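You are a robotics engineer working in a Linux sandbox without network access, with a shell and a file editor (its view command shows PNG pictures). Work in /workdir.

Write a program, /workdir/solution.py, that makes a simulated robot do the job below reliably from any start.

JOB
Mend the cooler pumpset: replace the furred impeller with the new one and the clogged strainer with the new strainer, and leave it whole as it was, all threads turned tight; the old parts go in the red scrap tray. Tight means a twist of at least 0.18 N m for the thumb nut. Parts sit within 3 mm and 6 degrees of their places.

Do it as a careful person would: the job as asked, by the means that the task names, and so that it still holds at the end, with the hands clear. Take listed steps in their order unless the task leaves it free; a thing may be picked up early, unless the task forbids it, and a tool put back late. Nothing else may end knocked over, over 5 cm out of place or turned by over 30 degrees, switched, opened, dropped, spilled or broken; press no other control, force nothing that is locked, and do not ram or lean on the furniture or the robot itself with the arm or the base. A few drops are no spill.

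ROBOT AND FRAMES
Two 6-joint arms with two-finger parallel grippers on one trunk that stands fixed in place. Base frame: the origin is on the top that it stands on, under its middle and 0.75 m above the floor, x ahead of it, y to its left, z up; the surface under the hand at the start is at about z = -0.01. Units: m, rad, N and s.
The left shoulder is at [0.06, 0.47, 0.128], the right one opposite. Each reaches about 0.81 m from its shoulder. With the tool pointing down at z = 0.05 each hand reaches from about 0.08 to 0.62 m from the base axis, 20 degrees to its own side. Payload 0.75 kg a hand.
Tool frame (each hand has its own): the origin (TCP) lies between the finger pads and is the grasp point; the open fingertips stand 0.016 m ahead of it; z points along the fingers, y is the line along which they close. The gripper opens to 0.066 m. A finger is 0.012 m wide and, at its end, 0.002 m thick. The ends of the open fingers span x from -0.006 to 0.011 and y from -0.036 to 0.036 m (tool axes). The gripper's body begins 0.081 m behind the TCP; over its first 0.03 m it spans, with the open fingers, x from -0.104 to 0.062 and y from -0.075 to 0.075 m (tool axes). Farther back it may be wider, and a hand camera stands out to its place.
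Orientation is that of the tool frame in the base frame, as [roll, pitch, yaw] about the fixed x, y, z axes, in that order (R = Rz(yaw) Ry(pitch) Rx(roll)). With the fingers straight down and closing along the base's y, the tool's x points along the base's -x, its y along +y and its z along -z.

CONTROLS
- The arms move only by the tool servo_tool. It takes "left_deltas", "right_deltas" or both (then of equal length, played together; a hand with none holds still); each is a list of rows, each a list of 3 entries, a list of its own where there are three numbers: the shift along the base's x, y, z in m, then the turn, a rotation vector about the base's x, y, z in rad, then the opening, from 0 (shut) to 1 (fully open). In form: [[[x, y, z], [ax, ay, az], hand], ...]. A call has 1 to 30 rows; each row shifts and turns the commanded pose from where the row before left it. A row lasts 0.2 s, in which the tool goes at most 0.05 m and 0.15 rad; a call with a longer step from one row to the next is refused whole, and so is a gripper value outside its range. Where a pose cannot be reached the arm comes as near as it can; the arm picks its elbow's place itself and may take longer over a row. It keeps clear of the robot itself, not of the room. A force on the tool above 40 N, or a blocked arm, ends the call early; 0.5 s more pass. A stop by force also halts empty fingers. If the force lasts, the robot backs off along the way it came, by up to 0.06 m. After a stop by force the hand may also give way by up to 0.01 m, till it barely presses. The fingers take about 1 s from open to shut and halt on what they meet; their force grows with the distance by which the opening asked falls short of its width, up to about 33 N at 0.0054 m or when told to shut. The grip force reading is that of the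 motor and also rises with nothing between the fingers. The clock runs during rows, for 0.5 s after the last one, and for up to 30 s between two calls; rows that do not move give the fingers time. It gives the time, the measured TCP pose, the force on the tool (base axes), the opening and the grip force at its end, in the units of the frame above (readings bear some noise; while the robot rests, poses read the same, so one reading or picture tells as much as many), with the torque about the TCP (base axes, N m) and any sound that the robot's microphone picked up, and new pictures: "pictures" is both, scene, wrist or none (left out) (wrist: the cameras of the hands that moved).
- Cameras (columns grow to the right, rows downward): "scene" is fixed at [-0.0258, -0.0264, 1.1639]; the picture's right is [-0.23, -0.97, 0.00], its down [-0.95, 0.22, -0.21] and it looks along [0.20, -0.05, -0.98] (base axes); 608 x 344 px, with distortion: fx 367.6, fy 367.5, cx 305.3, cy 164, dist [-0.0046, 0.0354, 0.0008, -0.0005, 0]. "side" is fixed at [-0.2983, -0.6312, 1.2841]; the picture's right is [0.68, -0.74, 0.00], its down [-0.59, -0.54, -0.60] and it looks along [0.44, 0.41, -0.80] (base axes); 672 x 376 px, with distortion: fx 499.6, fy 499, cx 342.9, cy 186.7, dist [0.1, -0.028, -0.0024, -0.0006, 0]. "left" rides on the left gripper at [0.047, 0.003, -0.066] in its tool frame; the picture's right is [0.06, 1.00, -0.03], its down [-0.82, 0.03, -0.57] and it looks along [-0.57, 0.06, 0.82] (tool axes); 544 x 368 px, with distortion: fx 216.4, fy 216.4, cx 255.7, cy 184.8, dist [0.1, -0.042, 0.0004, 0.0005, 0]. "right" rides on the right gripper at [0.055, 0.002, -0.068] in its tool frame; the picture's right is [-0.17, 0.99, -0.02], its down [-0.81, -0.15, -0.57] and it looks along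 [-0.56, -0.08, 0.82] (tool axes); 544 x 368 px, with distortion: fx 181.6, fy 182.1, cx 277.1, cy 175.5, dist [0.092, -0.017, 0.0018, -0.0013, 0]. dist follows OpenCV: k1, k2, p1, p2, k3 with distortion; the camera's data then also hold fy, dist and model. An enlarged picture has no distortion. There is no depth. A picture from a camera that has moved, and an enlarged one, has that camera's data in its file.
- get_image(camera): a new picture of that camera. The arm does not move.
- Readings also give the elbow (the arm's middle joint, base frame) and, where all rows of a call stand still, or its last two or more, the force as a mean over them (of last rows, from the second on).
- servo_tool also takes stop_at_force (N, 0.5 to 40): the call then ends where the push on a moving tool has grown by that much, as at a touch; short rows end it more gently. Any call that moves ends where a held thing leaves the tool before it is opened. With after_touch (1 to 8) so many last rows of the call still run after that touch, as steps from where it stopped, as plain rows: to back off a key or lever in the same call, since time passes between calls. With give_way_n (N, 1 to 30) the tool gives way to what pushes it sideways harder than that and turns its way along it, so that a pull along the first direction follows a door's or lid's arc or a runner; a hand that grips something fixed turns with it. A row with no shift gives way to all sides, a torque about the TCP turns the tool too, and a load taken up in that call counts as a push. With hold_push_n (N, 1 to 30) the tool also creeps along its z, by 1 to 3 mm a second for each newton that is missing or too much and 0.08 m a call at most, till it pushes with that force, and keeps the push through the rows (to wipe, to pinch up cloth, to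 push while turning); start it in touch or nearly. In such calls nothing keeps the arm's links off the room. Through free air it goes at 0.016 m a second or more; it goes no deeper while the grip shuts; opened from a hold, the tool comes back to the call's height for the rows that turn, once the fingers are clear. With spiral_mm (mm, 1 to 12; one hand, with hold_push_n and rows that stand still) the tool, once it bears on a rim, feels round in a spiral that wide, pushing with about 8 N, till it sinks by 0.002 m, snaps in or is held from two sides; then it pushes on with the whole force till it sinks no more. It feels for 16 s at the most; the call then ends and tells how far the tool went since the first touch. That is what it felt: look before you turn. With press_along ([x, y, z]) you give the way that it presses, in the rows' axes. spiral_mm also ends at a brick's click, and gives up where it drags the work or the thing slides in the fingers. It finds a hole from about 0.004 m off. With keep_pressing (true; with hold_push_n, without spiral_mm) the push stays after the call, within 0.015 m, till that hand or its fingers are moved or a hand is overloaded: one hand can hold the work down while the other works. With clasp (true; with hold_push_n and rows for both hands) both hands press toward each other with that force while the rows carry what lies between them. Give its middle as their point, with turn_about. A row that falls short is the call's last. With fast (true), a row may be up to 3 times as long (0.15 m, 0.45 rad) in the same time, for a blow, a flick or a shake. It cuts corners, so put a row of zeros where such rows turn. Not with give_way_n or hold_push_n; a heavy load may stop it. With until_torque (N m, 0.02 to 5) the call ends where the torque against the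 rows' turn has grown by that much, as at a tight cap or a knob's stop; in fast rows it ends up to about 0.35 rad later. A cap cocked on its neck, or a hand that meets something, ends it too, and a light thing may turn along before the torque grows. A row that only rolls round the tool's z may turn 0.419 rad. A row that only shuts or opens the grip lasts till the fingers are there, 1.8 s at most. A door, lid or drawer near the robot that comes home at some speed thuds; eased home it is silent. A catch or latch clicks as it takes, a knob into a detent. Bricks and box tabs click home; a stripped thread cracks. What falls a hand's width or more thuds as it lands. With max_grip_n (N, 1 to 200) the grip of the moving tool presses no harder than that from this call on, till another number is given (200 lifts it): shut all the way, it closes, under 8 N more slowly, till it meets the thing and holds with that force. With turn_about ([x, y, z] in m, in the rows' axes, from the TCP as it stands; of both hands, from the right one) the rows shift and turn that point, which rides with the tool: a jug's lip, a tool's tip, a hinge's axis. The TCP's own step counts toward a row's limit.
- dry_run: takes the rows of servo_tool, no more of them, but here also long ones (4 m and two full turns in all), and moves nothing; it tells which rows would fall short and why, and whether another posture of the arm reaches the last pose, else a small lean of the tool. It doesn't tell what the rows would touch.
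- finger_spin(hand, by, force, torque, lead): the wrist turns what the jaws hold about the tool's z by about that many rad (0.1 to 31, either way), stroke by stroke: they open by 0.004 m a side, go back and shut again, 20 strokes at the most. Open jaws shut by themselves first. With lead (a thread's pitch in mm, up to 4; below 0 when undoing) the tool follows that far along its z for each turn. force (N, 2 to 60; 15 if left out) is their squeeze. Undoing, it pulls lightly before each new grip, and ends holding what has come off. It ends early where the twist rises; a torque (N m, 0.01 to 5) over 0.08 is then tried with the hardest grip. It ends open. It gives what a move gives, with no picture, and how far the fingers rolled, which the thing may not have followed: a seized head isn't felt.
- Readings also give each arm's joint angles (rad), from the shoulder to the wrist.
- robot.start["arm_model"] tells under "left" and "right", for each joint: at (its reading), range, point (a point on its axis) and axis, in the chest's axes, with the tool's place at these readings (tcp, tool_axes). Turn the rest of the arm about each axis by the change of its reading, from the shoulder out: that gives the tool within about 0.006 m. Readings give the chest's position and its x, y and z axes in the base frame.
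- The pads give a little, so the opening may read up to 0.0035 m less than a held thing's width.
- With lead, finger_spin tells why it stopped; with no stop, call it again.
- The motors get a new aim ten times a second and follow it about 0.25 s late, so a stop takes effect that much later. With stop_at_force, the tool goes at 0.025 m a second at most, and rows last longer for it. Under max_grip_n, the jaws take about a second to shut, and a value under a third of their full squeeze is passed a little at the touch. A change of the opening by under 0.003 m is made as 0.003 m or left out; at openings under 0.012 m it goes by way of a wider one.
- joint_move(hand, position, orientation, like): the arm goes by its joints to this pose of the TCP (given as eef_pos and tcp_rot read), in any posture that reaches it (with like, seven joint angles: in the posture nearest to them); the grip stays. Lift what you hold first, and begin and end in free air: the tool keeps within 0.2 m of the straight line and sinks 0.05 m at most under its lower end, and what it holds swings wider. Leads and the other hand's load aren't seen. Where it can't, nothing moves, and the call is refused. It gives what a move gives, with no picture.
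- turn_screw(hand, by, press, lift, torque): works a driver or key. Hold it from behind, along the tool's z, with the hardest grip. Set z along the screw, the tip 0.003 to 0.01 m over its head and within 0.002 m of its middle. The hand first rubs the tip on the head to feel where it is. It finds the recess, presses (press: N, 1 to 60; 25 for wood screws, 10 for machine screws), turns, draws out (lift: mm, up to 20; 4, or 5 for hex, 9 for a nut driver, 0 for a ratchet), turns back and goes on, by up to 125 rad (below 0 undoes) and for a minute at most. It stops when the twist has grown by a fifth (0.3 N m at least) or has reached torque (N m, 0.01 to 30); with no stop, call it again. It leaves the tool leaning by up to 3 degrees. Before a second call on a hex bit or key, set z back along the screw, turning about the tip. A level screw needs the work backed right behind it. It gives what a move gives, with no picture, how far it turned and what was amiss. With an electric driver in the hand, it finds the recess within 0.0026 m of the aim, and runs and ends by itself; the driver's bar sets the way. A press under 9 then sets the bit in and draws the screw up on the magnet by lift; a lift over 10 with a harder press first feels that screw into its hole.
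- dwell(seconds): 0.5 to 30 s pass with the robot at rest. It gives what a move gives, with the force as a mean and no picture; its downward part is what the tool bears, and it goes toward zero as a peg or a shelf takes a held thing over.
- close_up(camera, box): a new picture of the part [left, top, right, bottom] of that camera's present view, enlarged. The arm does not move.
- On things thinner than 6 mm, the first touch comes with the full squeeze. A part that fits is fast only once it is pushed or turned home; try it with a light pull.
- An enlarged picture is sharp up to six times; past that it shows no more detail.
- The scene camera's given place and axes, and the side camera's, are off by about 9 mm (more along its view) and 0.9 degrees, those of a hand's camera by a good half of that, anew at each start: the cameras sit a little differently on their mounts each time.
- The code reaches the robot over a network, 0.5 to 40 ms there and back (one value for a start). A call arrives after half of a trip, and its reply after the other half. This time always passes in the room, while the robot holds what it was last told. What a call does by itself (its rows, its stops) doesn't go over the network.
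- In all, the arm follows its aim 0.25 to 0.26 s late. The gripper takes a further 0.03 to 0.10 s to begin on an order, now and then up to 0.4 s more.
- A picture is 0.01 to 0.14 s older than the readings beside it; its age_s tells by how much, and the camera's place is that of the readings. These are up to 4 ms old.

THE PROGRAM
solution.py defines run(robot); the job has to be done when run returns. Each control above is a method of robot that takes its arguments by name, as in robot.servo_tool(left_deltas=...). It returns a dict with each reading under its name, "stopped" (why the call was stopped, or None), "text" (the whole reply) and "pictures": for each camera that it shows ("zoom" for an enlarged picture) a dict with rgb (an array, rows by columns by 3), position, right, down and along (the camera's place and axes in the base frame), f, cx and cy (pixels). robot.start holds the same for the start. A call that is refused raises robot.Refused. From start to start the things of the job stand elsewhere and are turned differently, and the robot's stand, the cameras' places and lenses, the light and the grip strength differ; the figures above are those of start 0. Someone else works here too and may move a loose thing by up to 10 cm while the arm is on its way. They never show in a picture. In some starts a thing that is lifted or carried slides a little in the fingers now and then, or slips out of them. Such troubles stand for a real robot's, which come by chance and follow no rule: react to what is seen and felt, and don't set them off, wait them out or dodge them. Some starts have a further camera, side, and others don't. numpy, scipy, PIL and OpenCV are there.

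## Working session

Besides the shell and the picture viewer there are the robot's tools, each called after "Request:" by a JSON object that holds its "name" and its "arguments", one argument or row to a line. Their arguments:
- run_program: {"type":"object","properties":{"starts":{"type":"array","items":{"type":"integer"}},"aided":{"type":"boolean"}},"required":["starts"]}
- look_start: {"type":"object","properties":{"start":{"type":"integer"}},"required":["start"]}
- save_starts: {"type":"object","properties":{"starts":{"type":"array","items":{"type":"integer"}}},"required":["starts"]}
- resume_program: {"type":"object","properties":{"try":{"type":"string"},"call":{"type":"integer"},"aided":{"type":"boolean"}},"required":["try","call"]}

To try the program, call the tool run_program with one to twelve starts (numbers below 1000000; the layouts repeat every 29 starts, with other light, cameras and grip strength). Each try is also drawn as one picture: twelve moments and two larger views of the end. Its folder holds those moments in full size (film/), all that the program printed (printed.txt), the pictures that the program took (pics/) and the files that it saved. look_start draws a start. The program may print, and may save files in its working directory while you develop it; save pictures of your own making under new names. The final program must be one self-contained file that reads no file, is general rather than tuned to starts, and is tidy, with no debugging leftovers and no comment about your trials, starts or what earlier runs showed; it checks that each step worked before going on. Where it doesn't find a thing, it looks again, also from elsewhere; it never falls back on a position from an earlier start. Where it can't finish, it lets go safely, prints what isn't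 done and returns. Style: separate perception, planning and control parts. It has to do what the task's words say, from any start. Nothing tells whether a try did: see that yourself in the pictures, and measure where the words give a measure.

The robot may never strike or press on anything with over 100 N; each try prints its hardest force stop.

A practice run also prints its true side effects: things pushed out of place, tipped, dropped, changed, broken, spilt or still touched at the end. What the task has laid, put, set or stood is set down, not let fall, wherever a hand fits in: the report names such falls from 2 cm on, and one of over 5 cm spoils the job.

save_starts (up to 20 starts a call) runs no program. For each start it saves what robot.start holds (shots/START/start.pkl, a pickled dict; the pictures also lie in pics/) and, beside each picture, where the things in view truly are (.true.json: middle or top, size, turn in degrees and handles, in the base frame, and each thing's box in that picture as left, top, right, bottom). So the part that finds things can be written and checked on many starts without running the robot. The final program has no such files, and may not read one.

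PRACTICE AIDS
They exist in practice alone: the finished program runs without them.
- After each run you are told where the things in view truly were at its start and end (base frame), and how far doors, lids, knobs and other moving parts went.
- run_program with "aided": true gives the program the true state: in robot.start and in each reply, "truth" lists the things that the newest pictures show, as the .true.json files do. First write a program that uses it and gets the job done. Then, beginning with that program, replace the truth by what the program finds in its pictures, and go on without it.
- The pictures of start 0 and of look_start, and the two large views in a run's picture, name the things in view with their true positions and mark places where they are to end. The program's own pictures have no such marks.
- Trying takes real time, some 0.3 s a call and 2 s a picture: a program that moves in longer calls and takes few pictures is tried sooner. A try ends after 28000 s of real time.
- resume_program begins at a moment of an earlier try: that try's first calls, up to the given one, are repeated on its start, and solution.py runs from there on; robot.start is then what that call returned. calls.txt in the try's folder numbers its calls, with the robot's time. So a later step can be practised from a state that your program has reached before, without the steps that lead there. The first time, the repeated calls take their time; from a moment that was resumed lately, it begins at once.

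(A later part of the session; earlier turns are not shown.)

```bash
cd /workdir && cat src/a_geometry.py src/b_shape.py src/c_parts.py
```

```text
from functools import lru_cache
from itertools import cycle, product
from typing import Callable, NamedTuple

import cv2
import numpy as np
from scipy import ndimage
from scipy.spatial.transform import Rotation

MM = 0.001
DEG = np.pi / 180


class Trouble(Exception):
    """A step did not work out."""


# ======================================================================================
# Geometry: poses are 4x4 matrices
# ======================================================================================

def rot(vector):
    return cv2.Rodrigues(np.array(vector, float))[0]


def rotvec(matrix):
    return Rotation.from_matrix(matrix).as_rotvec()


def pose(place=(0, 0, 0), axes=None):
    result = np.eye(4)
    result[:3, 3] = place
    if axes is not None:
        result[:3, :3] = axes
    return result


def spin(angle):
    return pose(axes=rot([0, 0, angle]))


def pitch(angle):
    return pose(axes=rot([0, angle, 0]))


def up(height):
    return pose([0, 0, height])


def inverse(frame):
    return pose(-frame[:3, :3].T @ frame[:3, 3], frame[:3, :3].T)


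def apply(frame, points):
    return np.asarray(points, float) @ frame[:3, :3].T + frame[:3, 3]


def gap(start, end):
    """Shift and rotation vector, in the outer frame's axes, that lead from start to end."""
    return np.r_[end[:3, 3] - start[:3, 3], rotvec(end[:3, :3] @ start[:3, :3].T)]


def nudged(frame, step):
    """The pose that lies one gap() further on."""
    return pose(frame[:3, 3] + step[:3], rot(step[3:6]) @ frame[:3, :3])


def offset(reference, frame):
    """Shift and rotation vector of a pose in the reference's own axes."""
    return gap(np.eye(4), inverse(reference) @ frame)


def tolerance(across, height, tilt, turn):
    """Tolerances in mm and degrees for a gap()."""
    return np.array([across * MM, across * MM, height * MM, tilt * DEG, tilt * DEG, turn * DEG])


def yaw_of(frame):
    return np.arctan2(frame[1, 0], frame[0, 0])


def tilt_of(frame):
    return np.arccos(np.clip(frame[2, 2], -1, 1))


def wrap(angle, period=2 * np.pi):
    return (angle + period / 2) % period - period / 2


def length(vector):
    return float(np.linalg.norm(vector))


def leans(tilts, yaws):
    """Turns for all pairs of these tilts about x and y, with each of these yaws, in degrees."""
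    return [pose(axes=rot([x * DEG, y * DEG, 0])) @ spin(yaw * DEG) for x, y, yaw in product(tilts, tilts, yaws)]


def corners(half_x, half_y, low, high):
    return np.array([[x, y, z] for x in (-half_x, half_x) for y in (-half_y, half_y) for z in (low, high)], float)


DOWN = pose(axes=np.diag([-1.0, 1.0, -1.0]))


# ======================================================================================
# Perception: shapes
# ======================================================================================

class Shape:
    """Upright cylinders and boxes (in mm) with sample points along their edges."""

    def __init__(self, scale=1.0):
        self.unit = scale * MM
        self.step = 1.6
        self.samples = np.zeros((0, 8))   # point, tangent, radius of an outline, side of the solid
        self.cylinders = []
        self.boxes = []

    def _add(self, points, tangents, radius=0.0, side=0.0):
        rows = np.zeros((len(points), 8))
        rows[:, :3], rows[:, 3:6], rows[:, 6], rows[:, 7] = points, tangents, radius, side
        self.samples = np.vstack([self.samples, rows])

    def line(self, start, end, radius=0.0, side=0.0):
        start, end = np.array(start, float), np.array(end, float)
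        count = max(1, int(length(end - start) / self.step + 0.37))
        share = (np.arange(count)[:, None] + 0.5) / count
        self._add(start + share * (end - start), (end - start) / length(end - start), radius, side)

    def ring(self, radius, z, y=0.0, side=0.0):
        count = max(16, int(2 * np.pi * radius / self.step))
        angle = (np.arange(count) + 0.5) * 2 * np.pi / count
        cos, sin, zero = np.cos(angle), np.sin(angle), np.zeros(count)
        self._add(np.c_[radius * cos, y + radius * sin, z + zero], np.c_[-sin, cos, zero], side=side)

    def cylinder(self, radius, low, high, y=0.0, edges="top foot wall", bore=0.0):
        self.cylinders.append((y, radius, low, high, bore))
        if bore:
            self.ring(bore, high, y, side=1)
        if "top" in edges:
            self.ring(radius, high, y, side=-1)
        if "foot" in edges:
            self.ring(radius, low, y, side=1)
        if "wall" in edges:
            for sign in (-1, 1):
                self.line([0, y, low], [0, y, high], radius=sign * radius)

    def box(self, half_x, half_y, low, high, y=0.0):
        self.boxes.append((np.array([-half_x, y - half_y, low]), np.array([half_x, y + half_y, high])))
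        rim = [(half_x, y + half_y), (-half_x, y + half_y), (-half_x, y - half_y), (half_x, y - half_y)]
        for z, side in ((high, -1), (low, 1)):
            for k in range(4):
                self.line([*rim[k - 1], z], [*rim[k], z], side=side)

    def edges(self, eye):
        """Edge points (m), their tangents and whether an eye at that place sees them."""
        points, radius = self.samples[:, :3].copy(), self.samples[:, 6]
        toward = eye[:2] / self.unit - points[:, :2]
        distance = np.maximum(np.linalg.norm(toward, axis=1), 1e-6)
        angle = np.arctan2(toward[:, 1], toward[:, 0])
        angle += np.sign(radius) * np.arccos(np.minimum(np.abs(radius) / distance, 1))
        points[:, :2] += np.abs(radius)[:, None] * np.c_[np.cos(angle), np.sin(angle)]
        probes = points + 0.3 * self.samples[:, 7:8] * [0, 0, 1]
        points *= self.unit
        buried = self.blocks(probes * self.unit, probes * self.unit + 1e-6)
        seen = (distance > 1.05 * np.abs(radius)) & ~buried & ~self.blocks(points, eye)
        return points, self.samples[:, 3:6], seen

    def blocks(self, points, eye, grow=-0.15):
        """Whether the solids, grown by so many mm, cut the lines from the points to the eye."""
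        start = points / self.unit
        ray = eye / self.unit - start
        ray = np.where(np.abs(ray) < 1e-9, 1e-9, ray)
        hit = np.zeros(len(start), bool)
        square = ray[:, 0] ** 2 + ray[:, 1] ** 2
        for y, radius, low, high, bore in self.cylinders:
            middle = -(start[:, 0] * ray[:, 0] + (start[:, 1] - y) * ray[:, 1]) / square
            excess = middle ** 2 - (start[:, 0] ** 2 + (start[:, 1] - y) ** 2) / square
            half = np.sqrt(np.maximum(excess + (radius + grow) ** 2 / square, 0))
            hollow = np.sqrt(np.maximum(excess + (bore - grow) ** 2 / square, 0)) if bore else 0
            ends = (np.array([[low - grow], [high + grow]]) - start[:, 2]) / ray[:, 2]
            enter = np.maximum(np.maximum(middle - half, ends.min(0)), 0)
            leave = np.minimum(np.minimum(middle + half, ends.max(0)), 1)
            hit |= (enter < leave) & ((enter < middle - hollow) | (leave > middle + hollow))
        for low, high in self.boxes:
            ends = np.array([(low - grow - start) / ray, (high + grow - start) / ray])
            hit |= np.maximum(ends.min(0).max(1), 0) < np.minimum(ends.max(0).min(1), 1)
        return hit


# Measures in mm of a pumpset whose studs stand 100 mm apart. The pump's frame lies on the
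# shaft, level with the casing's rim, with y through the studs; a part's lies in its underside.
STUD_Y = 50.0
STUD_TOP = 19.8
RIM_HEIGHT = 127.5
FOOT_HEIGHT = 12.2
STRAINER_BORE = 23.0
THREAD_PITCH = 0.95
THREAD_LENGTH = 6.0
THREAD_START = 4.2   # a nut above this rise has little thread in hold


def add_body(shape):
    shape.cylinder(31.6, -16.5, 0, edges="top wall", bore=25.8)
    shape.cylinder(31.6, -20.8, -16.5, edges="foot wall")
    shape.cylinder(3.95, -16.5, 1.1, edges="top")
    for y in (-STUD_Y, STUD_Y):
        shape.box(9.15, 14.6, -6.8, 0, y=np.sign(y) * 44.6)
        shape.cylinder(2.9, 0, 18.0, y, edges="foot wall")
        shape.cylinder(1.85, 18.0, STUD_TOP, y, edges="top")
    fine, shape.step = shape.step, 3.0
    shape.cylinder(13.8, -55, -20.8, edges="wall")
    shape.cylinder(32.0, -60, -55, edges="")
    shape.cylinder(35.0, -95.2, -60, edges="foot wall")
    shape.cylinder(45.2, -115.3, -95.2)
    shape.box(57.9, 81.9, -RIM_HEIGHT, -115.3)
    shape.step = fine


def add_plate(shape, low, high):
    shape.cylinder(31.7, low, high)
    shape.box(7.65, STUD_Y, low, high)
    for y in (-STUD_Y, STUD_Y):
        shape.cylinder(10.1, low, high, y)
        shape.ring(3.4, high, y, side=1)


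def add_cover(shape, y, z):
    add_plate(shape, z, z + 4.3)
    shape.cylinder(16.35, z + 4.3, z + 17.7, y, bore=12.25)


def add_strainer(shape, y, z):
    add_plate(shape, z, z + 3.6)
    shape.ring(STRAINER_BORE, z, y)
    shape.cylinder(26.0, z + 3.6, z + 32.9, y, edges="top wall")


def add_nut(shape, y, z):
    shape.cylinder(7.0, z, z + 33.0, y, edges="foot wall")
    shape.cylinder(12.2, z + 33.0, z + 46.3, y)
    shape.ring(3.8, z, y)


def add_impeller(shape, y, z):
    shape.cylinder(23.15, z, z + 2.5, y, edges="top foot")
    shape.ring(4.8, z, y)
    shape.cylinder(8.2, z + 2.5, z + 13.0, y, edges="")
    shape.cylinder(8.2, z + 13.0, z + 29.4, y, edges="top wall", bore=4.0)
    for vane in range(6):
        for side in (-1.0, 1.0):
            ends = [[side - 3.5, 9, 13.0], [side - 3.0, 22, 13.0]]
            shape.line(*apply(pose([0, y, z]) @ spin((60 * vane + 2) * DEG), ends))


class Kind(NamedTuple):
    build: Callable
    symmetry: int         # how often it repeats in a turn; 0 if it is round
    radius: float         # of its body
    ears: bool
    height: float
    grip: float           # diameter of the cylinder that the fingers take
    shoulder: float       # height that the fingertips stay above
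    seat: float           # height of its underside on the pump
    entry: float          # how far above its seat it meets its studs or its shaft
    pushes: tuple         # in newtons, that are tried in turn to seat it
    tilts: tuple = (0,)   # in degrees, with which it may rest on the table
    topples: tuple = ()   # tilts with which a tipped one may be put down, each with the tilt that it then takes


NUT = Kind(add_nut, 0, 12.2, False, 46.3, 24.4, 25.5, 7.75, 12.05, (), (0, 81, 180), ((81, 81), (135, 81)))
STRAINER = Kind(add_strainer, 2, 31.7, True, 32.9, 52.0, 10.0, 4.25, 15.55, (15, 24), (0, 180))
COVER = Kind(add_cover, 2, 31.7, True, 17.7, 32.7, 3.8, 0.0, 19.8, (15, 24))
IMPELLER = Kind(add_impeller, 6, 23.2, False, 29.4, 16.4, 12.5, -16.4, 19.0, (31, 36, 38), (0, 126), ((54, 0),))

# Colours as weights for brightness, red less green and green less blue, against the table.
BLUE = (0.0, -1.0, -1.0)
ORANGE = (0.0, 1.0, 0.3)
YELLOWISH = (0.0, 0.3, 1.0)
WHITE = (1.0, 0.0, 0.0)


class Part:
    """One part of the pumpset, and where it is."""

    def __init__(self, name, kind, colour, scale, y=0.0, mounted=True):
        self.name, self.kind, self.colour, self.y = name, kind, colour, y
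        self.unit = scale * MM
        self.shape = Shape(scale)
        self.shape.step = 1.6 if kind.ears else 1.0
        kind.build(self.shape, 0.0, 0.0)
        self.extent = self.unit * (STUD_Y + 10.1 if kind.ears else kind.radius)
        self.bounds = corners(kind.radius * self.unit, self.extent, 0, kind.height * self.unit)
        self.mounted = mounted
        self.rise = 0.0          # above its seat, while it is on the pump
        self.askew = np.eye(4)   # against that place, if it has fallen onto the pump
        self.frame = None        # where it was last seen, while it is loose

    def seat(self, rise=0.0):
        """Its place in the pump's frame."""
        return pose(self.unit * np.array([0, self.y, self.kind.seat + rise]))

    def perch(self):
        """Where it now sits in the pump's frame."""
        return self.seat(self.rise) @ self.askew if self.is_askew() else self.seat(self.rise)

    def is_askew(self):
        point = np.array([0, STUD_Y * MM * self.kind.ears, 0.04])
        return length(apply(self.askew, point) - point) > 0.003

    def middle(self, frame):
        return apply(frame, [0, 0, self.kind.height * self.unit / 2])

    def girth(self, grasp):
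        """Its width between the fingers; an upturned strainer is taken by its wall."""
        upturned = self.kind is STRAINER and grasp[2, 2] > 0
        return self.unit * (STRAINER.radius - STRAINER_BORE if upturned else self.kind.grip)

    def outline(self, frame):
        return apply(frame, self.shape.samples[:, :3] * self.unit)

    def lowest(self, frame):
        return self.outline(frame)[:, 2].min()

    def posture(self, tilt):
        """Its frame when it rests, tilted by so many degrees, with its middle over the origin."""
        frame = pitch(tilt * DEG) @ up(-self.kind.height * self.unit / 2)
        return up(-self.lowest(frame)) @ frame

    def resting(self, frame):
        """The upright frame under its middle, and the tilt with which it rests."""
        tilt = min(self.kind.tilts, key=lambda tilt: abs(tilt * DEG - tilt_of(frame)))
        heading = np.arctan2(frame[1, 2], frame[0, 2]) if tilt % 180 else yaw_of(frame @ pitch(-tilt * DEG))
        return pose([*self.middle(frame)[:2], self.lowest(frame)]) @ spin(heading), tilt

    def discs(self, frame):
        """Middles and radii of the discs that make up its footprint."""
        discs = [(0, 0, self.kind.radius), (0, self.kind.height, self.kind.grip / 2)]
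        discs += [(y, 0, 10.1) for y in (-50, -38, 38, 50) if self.kind.ears]
        return [(apply(frame, [0, y * self.unit, z * self.unit]), radius * self.unit) for y, z, radius in discs]


def pump_shape(scale, parts):
    shape = Shape(scale)
    add_body(shape)
    for part in parts:
        part.kind.build(shape, part.y, part.kind.seat + part.rise)
    return shape


def casing_shade(scale):
    """The dark gap inside the casing's wall, in which an impeller's rim can't be made out."""
    shape = Shape(scale)
    shape.cylinder(31.6, -20, 0, edges="", bore=21.5)
    return shape


def pumpset(scale):
    parts = [Part("furred impeller", IMPELLER, YELLOWISH, scale),
             Part("cover", COVER, WHITE, scale),
             Part("clogged strainer", STRAINER, YELLOWISH, scale),
             Part("right nut", NUT, YELLOWISH, scale, y=-STUD_Y),
             Part("left nut", NUT, YELLOWISH, scale, y=STUD_Y),
             Part("new impeller", IMPELLER, ORANGE, scale, mounted=False),
             Part("new strainer", STRAINER, BLUE, scale, mounted=False)]
    return {part.name: part for part in parts}


def finger_points(side, width, points):
    """Points given from a finger's inner face (mm), in the tool's frame (mm)."""
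    return (np.array(points, float) + [0, width / MM / 2, 0]) * [1, side, 1]


def finger_shape(width):
    shape = Shape()
    shape.step = 0.7
    for side in (-1, 1):
        for ends in ([(8.6, 0, 16), (-1.3, -0.1, 15.9)], [(-1.3, -0.1, 15.9), (-18.1, 4.65, -30)],
                     [(8.6, 1.45, 16), (15.65, 17.5, -20)]):
            shape.line(*finger_points(side, width, ends))
    return shape


FINGER_OUTLINE = [(8.6, 0, 16), (8.6, 1.5, 16), (16.6, 19.8, -25), (19, 80, -24), (-25, 80, -48),
                  (-25, 6.5, -48), (-1.3, 0, 16)]
```

```bash
cd /workdir && cat src/d_view.py src/e_table.py
```

```text
# ======================================================================================
# Perception: pictures and the fitting of shapes to their edges
# ======================================================================================

def camera_pose(picture):
    axes = np.array([picture["right"], picture["down"], picture["along"]], float).T
    return pose(picture["position"], Rotation.from_matrix(axes).as_matrix())


def lens_matrix(picture):
    return np.array([[picture["f"], 0, picture["cx"]],
                     [0, picture.get("fy", picture["f"]), picture["cy"]], [0, 0, 1]])


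def zoom_box(picture, camera, points, margin=0.0):
    """The part of a camera's view that shows these points."""
    local = apply(inverse(camera), points)
    local[:, 2] = np.maximum(local[:, 2], np.linalg.norm(local[:, :2], axis=1) / 1.4)
    pixels = cv2.projectPoints(local, np.zeros(3), np.zeros(3), lens_matrix(picture),
                               np.array(picture.get("dist", np.zeros(5)), float))[0][:, 0]
    size = np.array(picture["rgb"].shape[1::-1])
    extent = np.ptp(pixels, axis=0) + 2 * margin * picture["f"] / np.median(local[:, 2])
    half = size * np.clip((extent / size).max(), 1 / 6, 0.95) / 2
    middle = np.clip((pixels.min(0) + pixels.max(0)) / 2, half, size - half)
    return [int(round(value)) for value in (*(middle - half), *(middle + half))]


def sample(image, pixels):
    pixels = np.asarray(pixels, np.float32)
    count = pixels.size // 2
    rows = np.zeros((count // 256 + 1, 256, 2), np.float32)
    rows.reshape(-1, 2)[:count] = pixels.reshape(-1, 2).clip(-9, 9999)
    values = cv2.remap(image, rows, None, cv2.INTER_LINEAR, borderMode=cv2.BORDER_CONSTANT)
    return values.reshape((-1,) + image.shape[2:])[:count].reshape(pixels.shape[:-1] + image.shape[2:])


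class View:
    """An undistorted picture, its camera's pose and what is known to stand in the way."""

    def __init__(self, picture, camera=None):
        self.lens = lens_matrix(picture)
        self.rgb = np.ascontiguousarray(picture["rgb"], np.uint8)
        if picture.get("dist") is not None:
            self.rgb = cv2.undistort(self.rgb, self.lens, np.array(picture["dist"], float))
        self.camera = camera_pose(picture) if camera is None else camera
        self.size = np.array(self.rgb.shape[1::-1])
        self.free = np.zeros(self.rgb.shape[:2], np.uint8)
        self.free[3:-3, 3:-3] = 255
        self.obstacles = []
        tone = np.log(cv2.GaussianBlur(self.rgb.astype(np.float32), (0, 0), 0.9) + 60)
        red, green, blue = cv2.split(tone)
        tone = cv2.merge([(red + green + blue) / 3, 1.5 * (red - green), 0.75 * (red + green) - 1.5 * blue])
        dx, dy = cv2.Sobel(tone, -1, 1, 0, scale=1 / 8), cv2.Sobel(tone, -1, 0, 1, scale=1 / 8)
        self.tensor = cv2.merge([(dx * dx - dy * dy).sum(2), 2 * (dx * dy).sum(2), (dx * dx + dy * dy).sum(2)])
        self.grain = max(float(np.sqrt(np.percentile(self.tensor[::3, ::3, 2], 30))), 0.0015)

    def project(self, points):
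        local = apply(inverse(self.camera), points)
        return (local @ self.lens.T)[..., :2] / np.maximum(local[..., 2:], 1e-3)

    def rays(self, pixels):
        pixels = np.asarray(pixels, float)
        lifted = np.concatenate([pixels, np.ones_like(pixels[..., :1])], -1)
        return lifted @ np.linalg.inv(self.lens).T @ self.camera[:3, :3].T

    def on_level(self, pixels, z):
        rays = self.rays(pixels)
        return self.camera[:3, 3] + rays * (z - self.camera[2, 3]) / rays[..., 2:]

    def shows(self, points):
        seen = sample(self.free, self.project(points)) > 250
        for shape, frame in self.obstacles:
            local = inverse(frame)
            seen &= ~shape.blocks(apply(local, points), apply(local, self.camera[:3, 3]), grow=0.8)
        return seen

    def whiteness(self, points):
        """The median of the darkest colour channel at those points that it shows; zero if there are none."""
        shown = points[self.shows(points)]
        return float(np.median(sample(self.rgb, self.project(shown)).min(1))) if len(shown) else 0.0

    def outline(self, shape, frame):
        """Visible edge points in the shape's frame, with their pixels and normals."""
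        points, tangents, seen = shape.edges(apply(inverse(frame), self.camera[:3, 3]))
        seen &= self.shows(apply(frame, points))
        pixels = self.project(apply(frame, points[seen]))
        along = self.project(apply(frame, points[seen] + 1e-4 * tangents[seen])) - pixels
        along /= np.maximum(np.linalg.norm(along, axis=1, keepdims=True), 1e-9)
        return points[seen], pixels, along[:, ::-1] * [1, -1], seen

    def contrast(self, tensor, normal_x, normal_y):
        """How much the colour changes across an edge with this normal, less than along it."""
        aligned = tensor[..., 0] * (normal_x ** 2 - normal_y ** 2) + tensor[..., 1] * 2 * normal_x * normal_y
        return np.sqrt(np.maximum(2 * aligned - tensor[..., 2], 0))

    def belief(self, contrast):
        """Contrast as a trust, from 0 to 1, that it is an edge and not grain."""
        return contrast ** 2 / (contrast ** 2 + (2.5 * self.grain + 0.004) ** 2)

    def crossings(self, pixels, normals, reach):
        """Offsets and trust of the edges met along each normal within so many pixels."""
        steps = np.arange(-reach, reach + 0.1, 0.5)
        tensor = sample(self.tensor, pixels[:, None] + steps[:, None] * normals[:, None])
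        profile = self.contrast(tensor, normals[:, :1], normals[:, 1:])
        profile = cv2.GaussianBlur(profile, (5, 1), 1.0)
        before, here, after = profile[:, :-2], profile[:, 1:-1], profile[:, 2:]
        peak = (here > before) & (here >= after)
        fine = 0.25 * (after - before) / np.maximum(2 * here - before - after, 1e-9)
        return steps[1:-1] + np.where(peak, fine, 0), np.where(peak, self.belief(here), 0)


class Fit:
    """A fitted pose, the share of its edges that the picture bears out, and their number."""

    def __init__(self, frame, support=0.0, count=0):
        self.frame, self.support, self.count = frame, support, count

    def score(self):
        return self.support * self.count / (self.count + 20)


def pixel_slopes(view, frame, points, normals):
    """Motion of edge pixels along their normals for a shift and turn in the shape's axes."""
    relative = inverse(view.camera) @ frame
    local = apply(relative, points)
    scaled = normals * [view.lens[0, 0], view.lens[1, 1]] / local[:, 2:]
    by_shift = np.c_[scaled, -(scaled * local[:, :2]).sum(1) / local[:, 2]] @ relative[:3, :3]
    return np.c_[by_shift, np.cross(points, by_shift)]


def pull_of_edges(offsets, trust, moved, blur):
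    """Where the nearby edges draw each sample, and how firmly."""
    miss = offsets - moved[:, None]
    weights = trust * np.exp(-0.5 * (miss / blur) ** 2)
    total = weights.sum(1)
    return (weights * miss).sum(1) / (total + 1e-9), total / (total + 0.25)


def refine(view, shape, frame, blur=4.0, prior=None, spread=(0.02,) * 3 + (0.1,) * 3):
    """Draw a pose onto the edges; spread says how far it is likely to lie from the prior."""
    prior = frame if prior is None else prior
    stiffness = np.diag(1 / np.square(spread))
    while True:
        points, pixels, normals, _ = view.outline(shape, frame)
        if len(points) < 12:
            return Fit(frame)
        offsets, trust = view.crossings(pixels, normals, np.ceil(2.5 * blur + 2))
        for _ in range(6):
            moved = ((view.project(apply(frame, points)) - pixels) * normals).sum(1)
            miss, weight = pull_of_edges(offsets, trust, moved, blur)
            slopes = pixel_slopes(view, frame, points, normals)
            weighted = slopes.T * weight / (2 * blur) ** 2
            step = np.linalg.solve(weighted @ slopes + stiffness, weighted @ miss - stiffness @ offset(prior, frame))
            frame = frame @ nudged(np.eye(4), step)
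        if blur <= 0.8:
            break
        blur = max(0.8, blur * 0.6)
    moved = ((view.project(apply(frame, points)) - pixels) * normals).sum(1)
    support = (trust * np.exp(-0.5 * ((offsets - moved[:, None]) / 1.0) ** 2)).max(1)
    return Fit(frame, float(support.mean()), len(points))


def slide(view, shape, frame, reach, count=3):
    """The best places, with scores, for a shape that is slid by up to reach (m) across the view."""
    depth = apply(inverse(view.camera), frame[:3, 3])[2]
    _, pixels, normals, _ = view.outline(shape, frame)
    if len(pixels) < 12:
        return []
    if not hasattr(view, "layers"):
        view.layers = []
        for angle in np.arange(12) * np.pi / 12:
            layer = view.belief(view.contrast(view.tensor, np.cos(angle), np.sin(angle)))
            layer = cv2.GaussianBlur(cv2.dilate(layer.astype(np.float32), np.ones((3, 3))), (0, 0), 1.5)
            view.layers.append((layer - 0.5 * cv2.GaussianBlur(layer, (0, 0), 8))[::2, ::2])
    span = int(np.clip(reach * view.lens[0, 0] / depth / 2, 2, 150))
    layers = [np.pad(layer, span + 1) for layer in view.layers]
    votes = np.zeros((2 * span + 1,) * 2, np.float32)
    bins = np.round(np.arctan2(normals[:, 1], normals[:, 0]) * 12 / np.pi).astype(int) % 12
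    for (column, row), k in zip(np.round(pixels / 2).astype(int) + 1, bins):
        votes += layers[k][row:row + 2 * span + 1, column:column + 2 * span + 1]
    rows, columns = np.nonzero(votes == cv2.dilate(votes, np.ones((5, 5))))
    found = []
    for k in np.argsort(-votes[rows, columns])[:count]:
        pixel = view.project(frame[:3, 3]) + 2 * (np.array([columns[k], rows[k]]) - span)
        place = view.camera[:3, 3] + depth * view.rays(pixel)
        found.append((votes[rows[k], columns[k]] / (len(pixels) + 20), pose(place, frame[:3, :3])))
    return found


def search(view, shape, guesses, reach, spread, keep=8):
    """The best fit of a shape from several guessed poses, each slid across the view."""
    found = [hit for guess in guesses for hit in slide(view, shape, guess, reach)]
    found.sort(key=lambda hit: -hit[0])
    fits = [refine(view, shape, frame, 4.0, spread=spread) for _, frame in found[:keep]]
    return max(fits, key=Fit.score, default=Fit(guesses[0]))


# ======================================================================================
# Perception: the table from above, and the things on it
# ======================================================================================

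TABLE = -0.006
TRAY_RIM = 0.029
CELL = 0.003
GRID = np.dstack(np.meshgrid(np.arange(-0.06, 0.70, CELL), np.arange(-0.63, 0.63, CELL), indexing="ij"))
UPRIGHT = (0.03, 0.03, 0.008, 0.03, 0.03, 0.3)
LYING = (0.008, 0.03, 0.03, 0.3, 0.03, 0.05)
LEANING = (0.01, 0.01, 0.01, 0.2, 0.2, 0.2)


def cell_of(points):
    cells = np.round((np.asarray(points)[..., :2] - GRID[0, 0]) / CELL).astype(int)
    return tuple(np.moveaxis(np.clip(cells, 0, np.array(GRID.shape[:2]) - 1), -1, 0))


def distance_from(point):
    return np.hypot(GRID[..., 0] - point[0], GRID[..., 1] - point[1])


def depth_in(mask):
    """How far each cell lies inside a mask."""
    return cv2.distanceTransform(mask.astype(np.uint8), cv2.DIST_L2, 5).clip(0, 1000) * CELL


def rectangle(frame, half_x, half_y):
    local = np.abs((GRID - frame[:2, 3]) @ frame[:2, :2])
    return (local[..., 0] < half_x) & (local[..., 1] < half_y)


def smooth(layer, width):
    return cv2.GaussianBlur(layer.astype(np.float32), (0, 0), width / CELL)


class TopView:
    """Pictures laid flat on the table's grid, with their colours told against the table's own."""

    def __init__(self, views, height=0.0):
        self.seen = np.zeros(GRID.shape[:2], bool)
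        rgb = np.zeros(GRID.shape[:2] + (3,), np.float32)
        points = np.dstack([GRID, np.full(GRID.shape[:2], TABLE + height)])
        for view in views:
            rays = points - view.camera[:3, 3]
            shown = (rays @ view.camera[:3, 2] > 0.03) & (np.linalg.norm(rays, axis=2) < -3 * rays[..., 2])
            shown &= view.shows(points.reshape(-1, 3)).reshape(shown.shape)
            rgb[shown] = sample(cv2.GaussianBlur(view.rgb, (0, 0), 0.8), view.project(points))[shown]
            self.seen |= shown
        red, green, blue = cv2.split(np.log(rgb + 15))
        self.tint = np.dstack([(red + green + blue) / 3, red - green, green - blue])
        if self.seen.sum() > 500:
            self.tint -= self._background()
        self.tint[~self.seen] = 0

    def _background(self):
        x, y = GRID[..., 0] - 0.3, GRID[..., 1]
        terms = np.dstack([np.ones_like(x), x, y, x * x, x * y, y * y])
        known, tint = terms[self.seen][::7], self.tint[self.seen][::7]
        grey = np.exp(-(tint[:, 1:] ** 2).sum(1) / 0.3 ** 2)
        scatter = np.array([0.2, 0.05, 0.05])
        likeness = [grey * np.exp(-(((tint - one) / scatter) ** 2).sum(1)) for one in tint[::len(tint) // 60]]
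        weight = max(likeness, key=np.sum)
        for _ in range(8):
            normal = known.T * weight @ known + np.diag([1e-9] + [3e-4 * weight.sum()] * 5)
            factors = np.linalg.solve(normal, known.T * weight @ tint)
            weight = np.exp(-(((tint - known @ factors) / scatter) ** 2).sum(1))
        return terms @ factors

    def cluttered(self):
        """Cells that do not show bare table."""
        tint = smooth(self.tint, CELL)
        relief = np.hypot(*np.gradient(tint[..., 0]))
        odd = (np.hypot(tint[..., 1], tint[..., 2]) > 0.12) | (tint[..., 0] > 0.3) | (relief > 0.05)
        odd = ndimage.binary_fill_holes(ndimage.binary_closing(odd & (depth_in(self.seen) > 0.01), iterations=2))
        return ndimage.binary_opening(odd)

    def leaflet(self):
        """Cells that a large, light thing covers."""
        light = (self.tint[..., 0] > 0.25) & (np.hypot(self.tint[..., 1], self.tint[..., 2]) < 0.3)
        labels, _ = ndimage.label(ndimage.binary_opening(light & (GRID[..., 0] > 0.05)))
        large = np.bincount(labels.ravel()) * CELL ** 2 > 0.007
        grown = depth_in(~large[labels] | (labels == 0)) < 0.06
        return depth_in(ndimage.binary_fill_holes(grown)) > 0.05

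    def red(self):
        tint = smooth(self.tint, CELL / 2)
        return (tint[..., 1] > 0.25) & (tint[..., 1] > 1.15 * tint[..., 2])

    def spots(self, colour, radius, count, allowed=True):
        """The middles of the patches of about this radius that stand out most in this colour."""
        match = np.clip(self.tint @ colour, 0, 1.2) * allowed
        score = smooth(match, 0.6 * radius) - smooth(match, 1.4 * radius)
        peaks = np.argwhere((score == ndimage.maximum_filter(score, int(2 * radius / CELL))) & (score > 0.025))
        peaks = sorted(map(tuple, peaks), key=lambda cell: -score[cell])
        return [np.r_[GRID[cell], TABLE] for cell in peaks[:count]]


class Tray:
    """The scrap tray: a rectangle whose frame lies on the table with x along its longer side."""

    def __init__(self, frame, size):
        self.frame, self.size = frame, size

    @staticmethod
    def find(top):
        labels, count = ndimage.label(ndimage.binary_opening(ndimage.binary_fill_holes(top.red()), iterations=3))
        if not count:
            return None
        cells = GRID[labels == np.bincount(labels.ravel())[1:].argmax() + 1]
        middle, size, angle = cv2.minAreaRect(cells.astype(np.float32))
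        if min(size) < 0.11 or max(size) > 0.3 or len(cells) * CELL ** 2 < 0.75 * size[0] * size[1]:
            return None
        turn = angle * DEG + (size[0] < size[1]) * np.pi / 2
        return Tray(pose([*middle, TABLE]) @ spin(turn), np.array([max(size), min(size)]) - 0.006)

    def follow(self, top):
        """Fit the tray to another view; returns how far it has moved."""
        evidence = np.where(top.red(), 1.0, -0.7 * top.seen).astype(np.float32)
        steps = np.arange(-55, 56) * CELL
        window = np.dstack(np.meshgrid(steps, steps, indexing="ij"))
        reluctance = 600 * np.minimum(distance_from(self.frame[:3, 3]), 0.1)
        options = []
        for turn in np.arange(-45, 46, 3) * DEG:
            axes = (self.frame @ spin(turn))[:3, :3]
            inside = (np.abs(window @ axes[:2, :2]) < self.size / 2).all(2).astype(np.float32)
            score = smooth(cv2.filter2D(evidence, -1, inside, borderType=cv2.BORDER_CONSTANT), CELL)
            score -= reluctance + 60 * abs(turn)
            cell = np.unravel_index(score.argmax(), score.shape)
            options.append((score[cell] / inside.sum(), pose([*GRID[cell], TABLE], axes)))
        share, frame = max(options, key=lambda option: option[0])
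        if share < 0.1:
            raise Trouble("the scrap tray is out of sight")
        moved, self.frame = gap(self.frame, frame), frame
        return length(moved[:3]) + 0.06 * length(moved[3:])


def find_pump(view, place):
    """The whole pumpset near a place on the table: its fit and its scale."""
    shape = pump_shape(1.0, [part for part in pumpset(1.0).values() if part.mounted])
    eye = view.camera[:3, 3]
    guesses = [pose(eye + (place - eye) / scale) @ up(RIM_HEIGHT * MM) @ spin(yaw * DEG)
               for scale in (0.92, 0.98, 1.04, 1.10, 1.16) for yaw in range(-90, 90, 6)]
    fit = search(view, shape, guesses, 0.07, (0.1, 0.1, 0.1, 0.015, 0.015, 0.1), keep=4)
    foot = apply(fit.frame, [0, 0, -RIM_HEIGHT * MM])
    scale = (TABLE - eye[2]) / (foot[2] - eye[2])
    fit.frame = pose(eye + (foot - eye) * scale) @ up(RIM_HEIGHT * MM * scale) @ spin(yaw_of(fit.frame))
    return fit, scale


def find_near(view, shape, frame, reach):
    """A large shape near a pose; if it may be far off, it may also be turned and tilted more."""
    if reach < 0.02:
        guesses = [up(z * MM) @ frame @ spin(yaw * DEG) for z, yaw in product((-5, 0, 5), (-2, 0, 2))]
        return search(view, shape, guesses, reach, (0.02,) * 3 + (0.03,) * 3, 3)
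    turns = leans((-5, 0, 5), range(-9, 10, 3))
    best = Fit(frame)
    for x, y in sorted(product((0, -0.4 * reach, 0.4 * reach), repeat=2), key=length):
        guesses = [pose([x, y, z * MM]) @ frame @ turn for z, turn in product(range(-16, 17, 8), turns)]
        best = max(best, search(view, shape, guesses, reach / 2, (0.02,) * 3 + (0.08,) * 3, 10), key=Fit.score)
        if best.score() > 0.58:
            break
    return best


def find_resting(view, part, grounds, reach):
    """A part that rests near one of these frames on the table, however it is turned or tipped."""
    fits = []
    for tilt in part.kind.tilts:
        period = 360 // part.kind.symmetry if part.kind.symmetry else 1
        turns = [spin(heading * DEG) @ part.posture(tilt) @ spin(yaw * DEG)
                 for heading in (range(0, 360, 12) if tilt % 180 else [0])
                 for yaw in np.arange(-period / 2, period / 2, 20 if tilt % 180 else 7.5)]
        spread = LYING if tilt % 180 else UPRIGHT
        fits += [search(view, part.shape, [ground @ turn for turn in turns], reach, spread, 5) for ground in grounds]
        if max(fit.score() for fit in fits) > 0.72:
            break
    return max(fits, key=Fit.score)


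class SceneCamera:
    def __init__(self, robot):
        self.robot, self.picture = robot, robot.start["pictures"]["scene"]
        self.correction = np.eye(4)

    def map_view(self, points, margin=0.0):
        camera = self.correction @ camera_pose(self.picture)
        reply = self.robot.close_up(camera="scene", box=zoom_box(self.picture, camera, points, margin))
        return View(reply["pictures"]["zoom"], camera)

    def overview(self):
        return [self.map_view(corners(0.33, 0.31, TABLE, TABLE) + [0.33, y, 0]) for y in (-0.28, 0.28)]


class Bench:
    """What is known of the table and the things on it."""

    def __init__(self, robot):
        self.scene = SceneCamera(robot)
        self.pump, self.scale, self.parts = None, 1.0, {}
        self.tray = None
        self.seen = self.clutter = self.leaflet = np.zeros(GRID.shape[:2], bool)

    def survey(self):
        self.views = self.scene.overview()
        top = TopView(self.views)
        self.seen, self.clutter, self.leaflet = top.seen, top.cluttered(), top.leaflet()
        if self.pump is not None:
            self.leaflet &= distance_from(self.pump[:3, 3]) > 0.13
        self.spot_tray(self.scene)

    def _overview(self, eye):
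        return self.views if eye is self.scene else eye.overview()

    def spot_tray(self, eye):
        tray = Tray.find(TopView(self._overview(eye), TRAY_RIM))
        if tray and (self.tray is None or (tray.size > self.tray.size - 0.015).all()):
            self.tray = tray
        return tray is not None

    def spot_pump(self, eye):
        allowed = ~self.leaflet & ~self.tray_cells(0.015)
        for place in TopView(self._overview(eye)).spots(YELLOWISH, 0.08, 4, allowed):
            fit, scale = find_pump(eye.map_view(corners(0.1, 0.1, 0, 0.15) + place), place)
            if fit.support > 0.5 and fit.count > 300 and 0.85 < scale < 1.25:
                self.pump, self.scale, self.parts = fit.frame, scale, pumpset(scale)
                return True
        return False

    def likely_places(self, eye, part, others):
        """Where a part's colour shows and, for a nut, which is coloured like the pump's foot, round the pump."""
        top = TopView(self._overview(eye), 0.5 * part.kind.height * part.unit)
        allowed = ~self.leaflet & (distance_from(self.pump[:3, 3]) > 0.05) & ~(top.red() & self.tray_cells(0.015))
        for middle, radius in (disc for other in others for disc in other.discs(other.frame)):
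            allowed &= distance_from(middle) > radius + 0.01
        places = top.spots(part.colour, part.kind.radius * part.unit, 10, allowed)
        if part.kind is NUT:
            places += [apply(self.pump @ spin(turn * DEG), [0, 0.07 * self.scale, 0]) for turn in range(0, 360, 36)]
        return places

    def spot_part(self, eye, part):
        others = [other for other in self.parts.values() if other is not part and other.frame is not None]
        twins = [other.middle(other.frame) for other in others if other.kind is part.kind]
        places, ground = self.likely_places(eye, part, others), np.eye(4)
        if part.frame is not None:
            ground = part.resting(part.frame)[0]
            places.insert(0, ground[:3, 3])
        for place in map(self.ground_under, places):
            view = eye.map_view(corners(part.extent, part.extent, 0, 0.04) + place, 0.025)
            view.obstacles.append((self.stack(), self.pump))
            ray = place - view.camera[:3, 3]
            grounds = [pose(place + share * ray, ground[:3, :3]) for share in (0, -0.02, 0.02)]
            fit = find_resting(view, part, grounds, 0.025)
            middle, is_clear = part.middle(fit.frame), fit.support > 0.58 and fit.support * fit.count > 90
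            if is_clear and all(length((middle - twin)[:2]) > 0.02 for twin in twins):
                part.frame = pose(ray * (self.ground_under(middle)[2] - part.lowest(fit.frame)) / ray[2]) @ fit.frame
                return True
        return False

    def ground_under(self, point):
        return np.r_[point[:2], TABLE + FOOT_HEIGHT * self.scale * MM * self.foot_cells()[cell_of(point)]]

    def stack(self, *without):
        return pump_shape(self.scale, [part for part in self.parts.values() if part.mounted and part not in without])

    def foot_cells(self):
        return rectangle(self.pump, 58 * self.scale * MM, 82 * self.scale * MM)

    def tray_cells(self, margin=0.0):
        if self.tray is None:
            return np.zeros(GRID.shape[:2], bool)
        return rectangle(self.tray.frame, *(self.tray.size / 2 + margin))

    def in_tray(self, part):
        return part.frame is not None and self.tray_cells(-0.015)[cell_of(part.frame[:3, 3])]

    def heights(self, without=None):
        """How high things may stand over each cell."""
        heights = 0.05 * self.clutter
        heights[self.tray_cells(0.015)] = TRAY_RIM
        heights[self.tray_cells(-0.012)] = 0.004
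        unit = self.scale * MM
        if self.pump is not None:
            points = apply(inverse(self.pump), np.dstack([GRID, 0 * heights + TABLE])[self.clutter])
            eye = apply(inverse(self.pump), self.views[0].camera[:3, 3])
            heights[self.clutter] = np.where(self.stack().blocks(points, eye, 12), 0.004, heights[self.clutter])
        for part in sorted(self.parts.values(), key=lambda part: part is not without):
            for middle, radius in part.discs(part.frame) if part.frame is not None else ():
                margin, height = (0.03, 0) if part is without else (0.003, part.kind.height * unit + 0.004)
                heights[distance_from(middle) < radius + margin] = height
        layers = [(self.leaflet, np.minimum(0.03 + 3 * depth_in(self.leaflet), 0.28)),
                  (distance_from([0, 0]) < 0.055, 0.04), (distance_from([0, 0]) < 0.03, 1.0),
                  ((GRID[..., 0] < 0.16) & (np.abs(GRID[..., 1]) > 0.36), 0.08)]
        if self.pump is not None:
            top = max([STUD_TOP] + [part.kind.seat + part.rise + part.kind.height
                                    for part in self.parts.values() if part.mounted and part is not without])
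            layers += [(self.foot_cells(), FOOT_HEIGHT * unit), (rectangle(self.pump, 11 * unit, 100 * unit), 0.005),
                       (distance_from(self.pump[:3, 3]) < 46 * unit, 33 * unit),
                       (distance_from(self.pump[:3, 3]) < 35 * unit, (RIM_HEIGHT + min(top, 38)) * unit),
                       (rectangle(self.pump, 13 * unit, 63 * unit), (RIM_HEIGHT + top) * unit),
                       (rectangle(self.pump @ pose([35 * unit, 0, 0]), 35 * unit, 9 * unit), RIM_HEIGHT * unit)]
        return np.max([heights] + [cells * height for cells, height in layers], axis=0)
```

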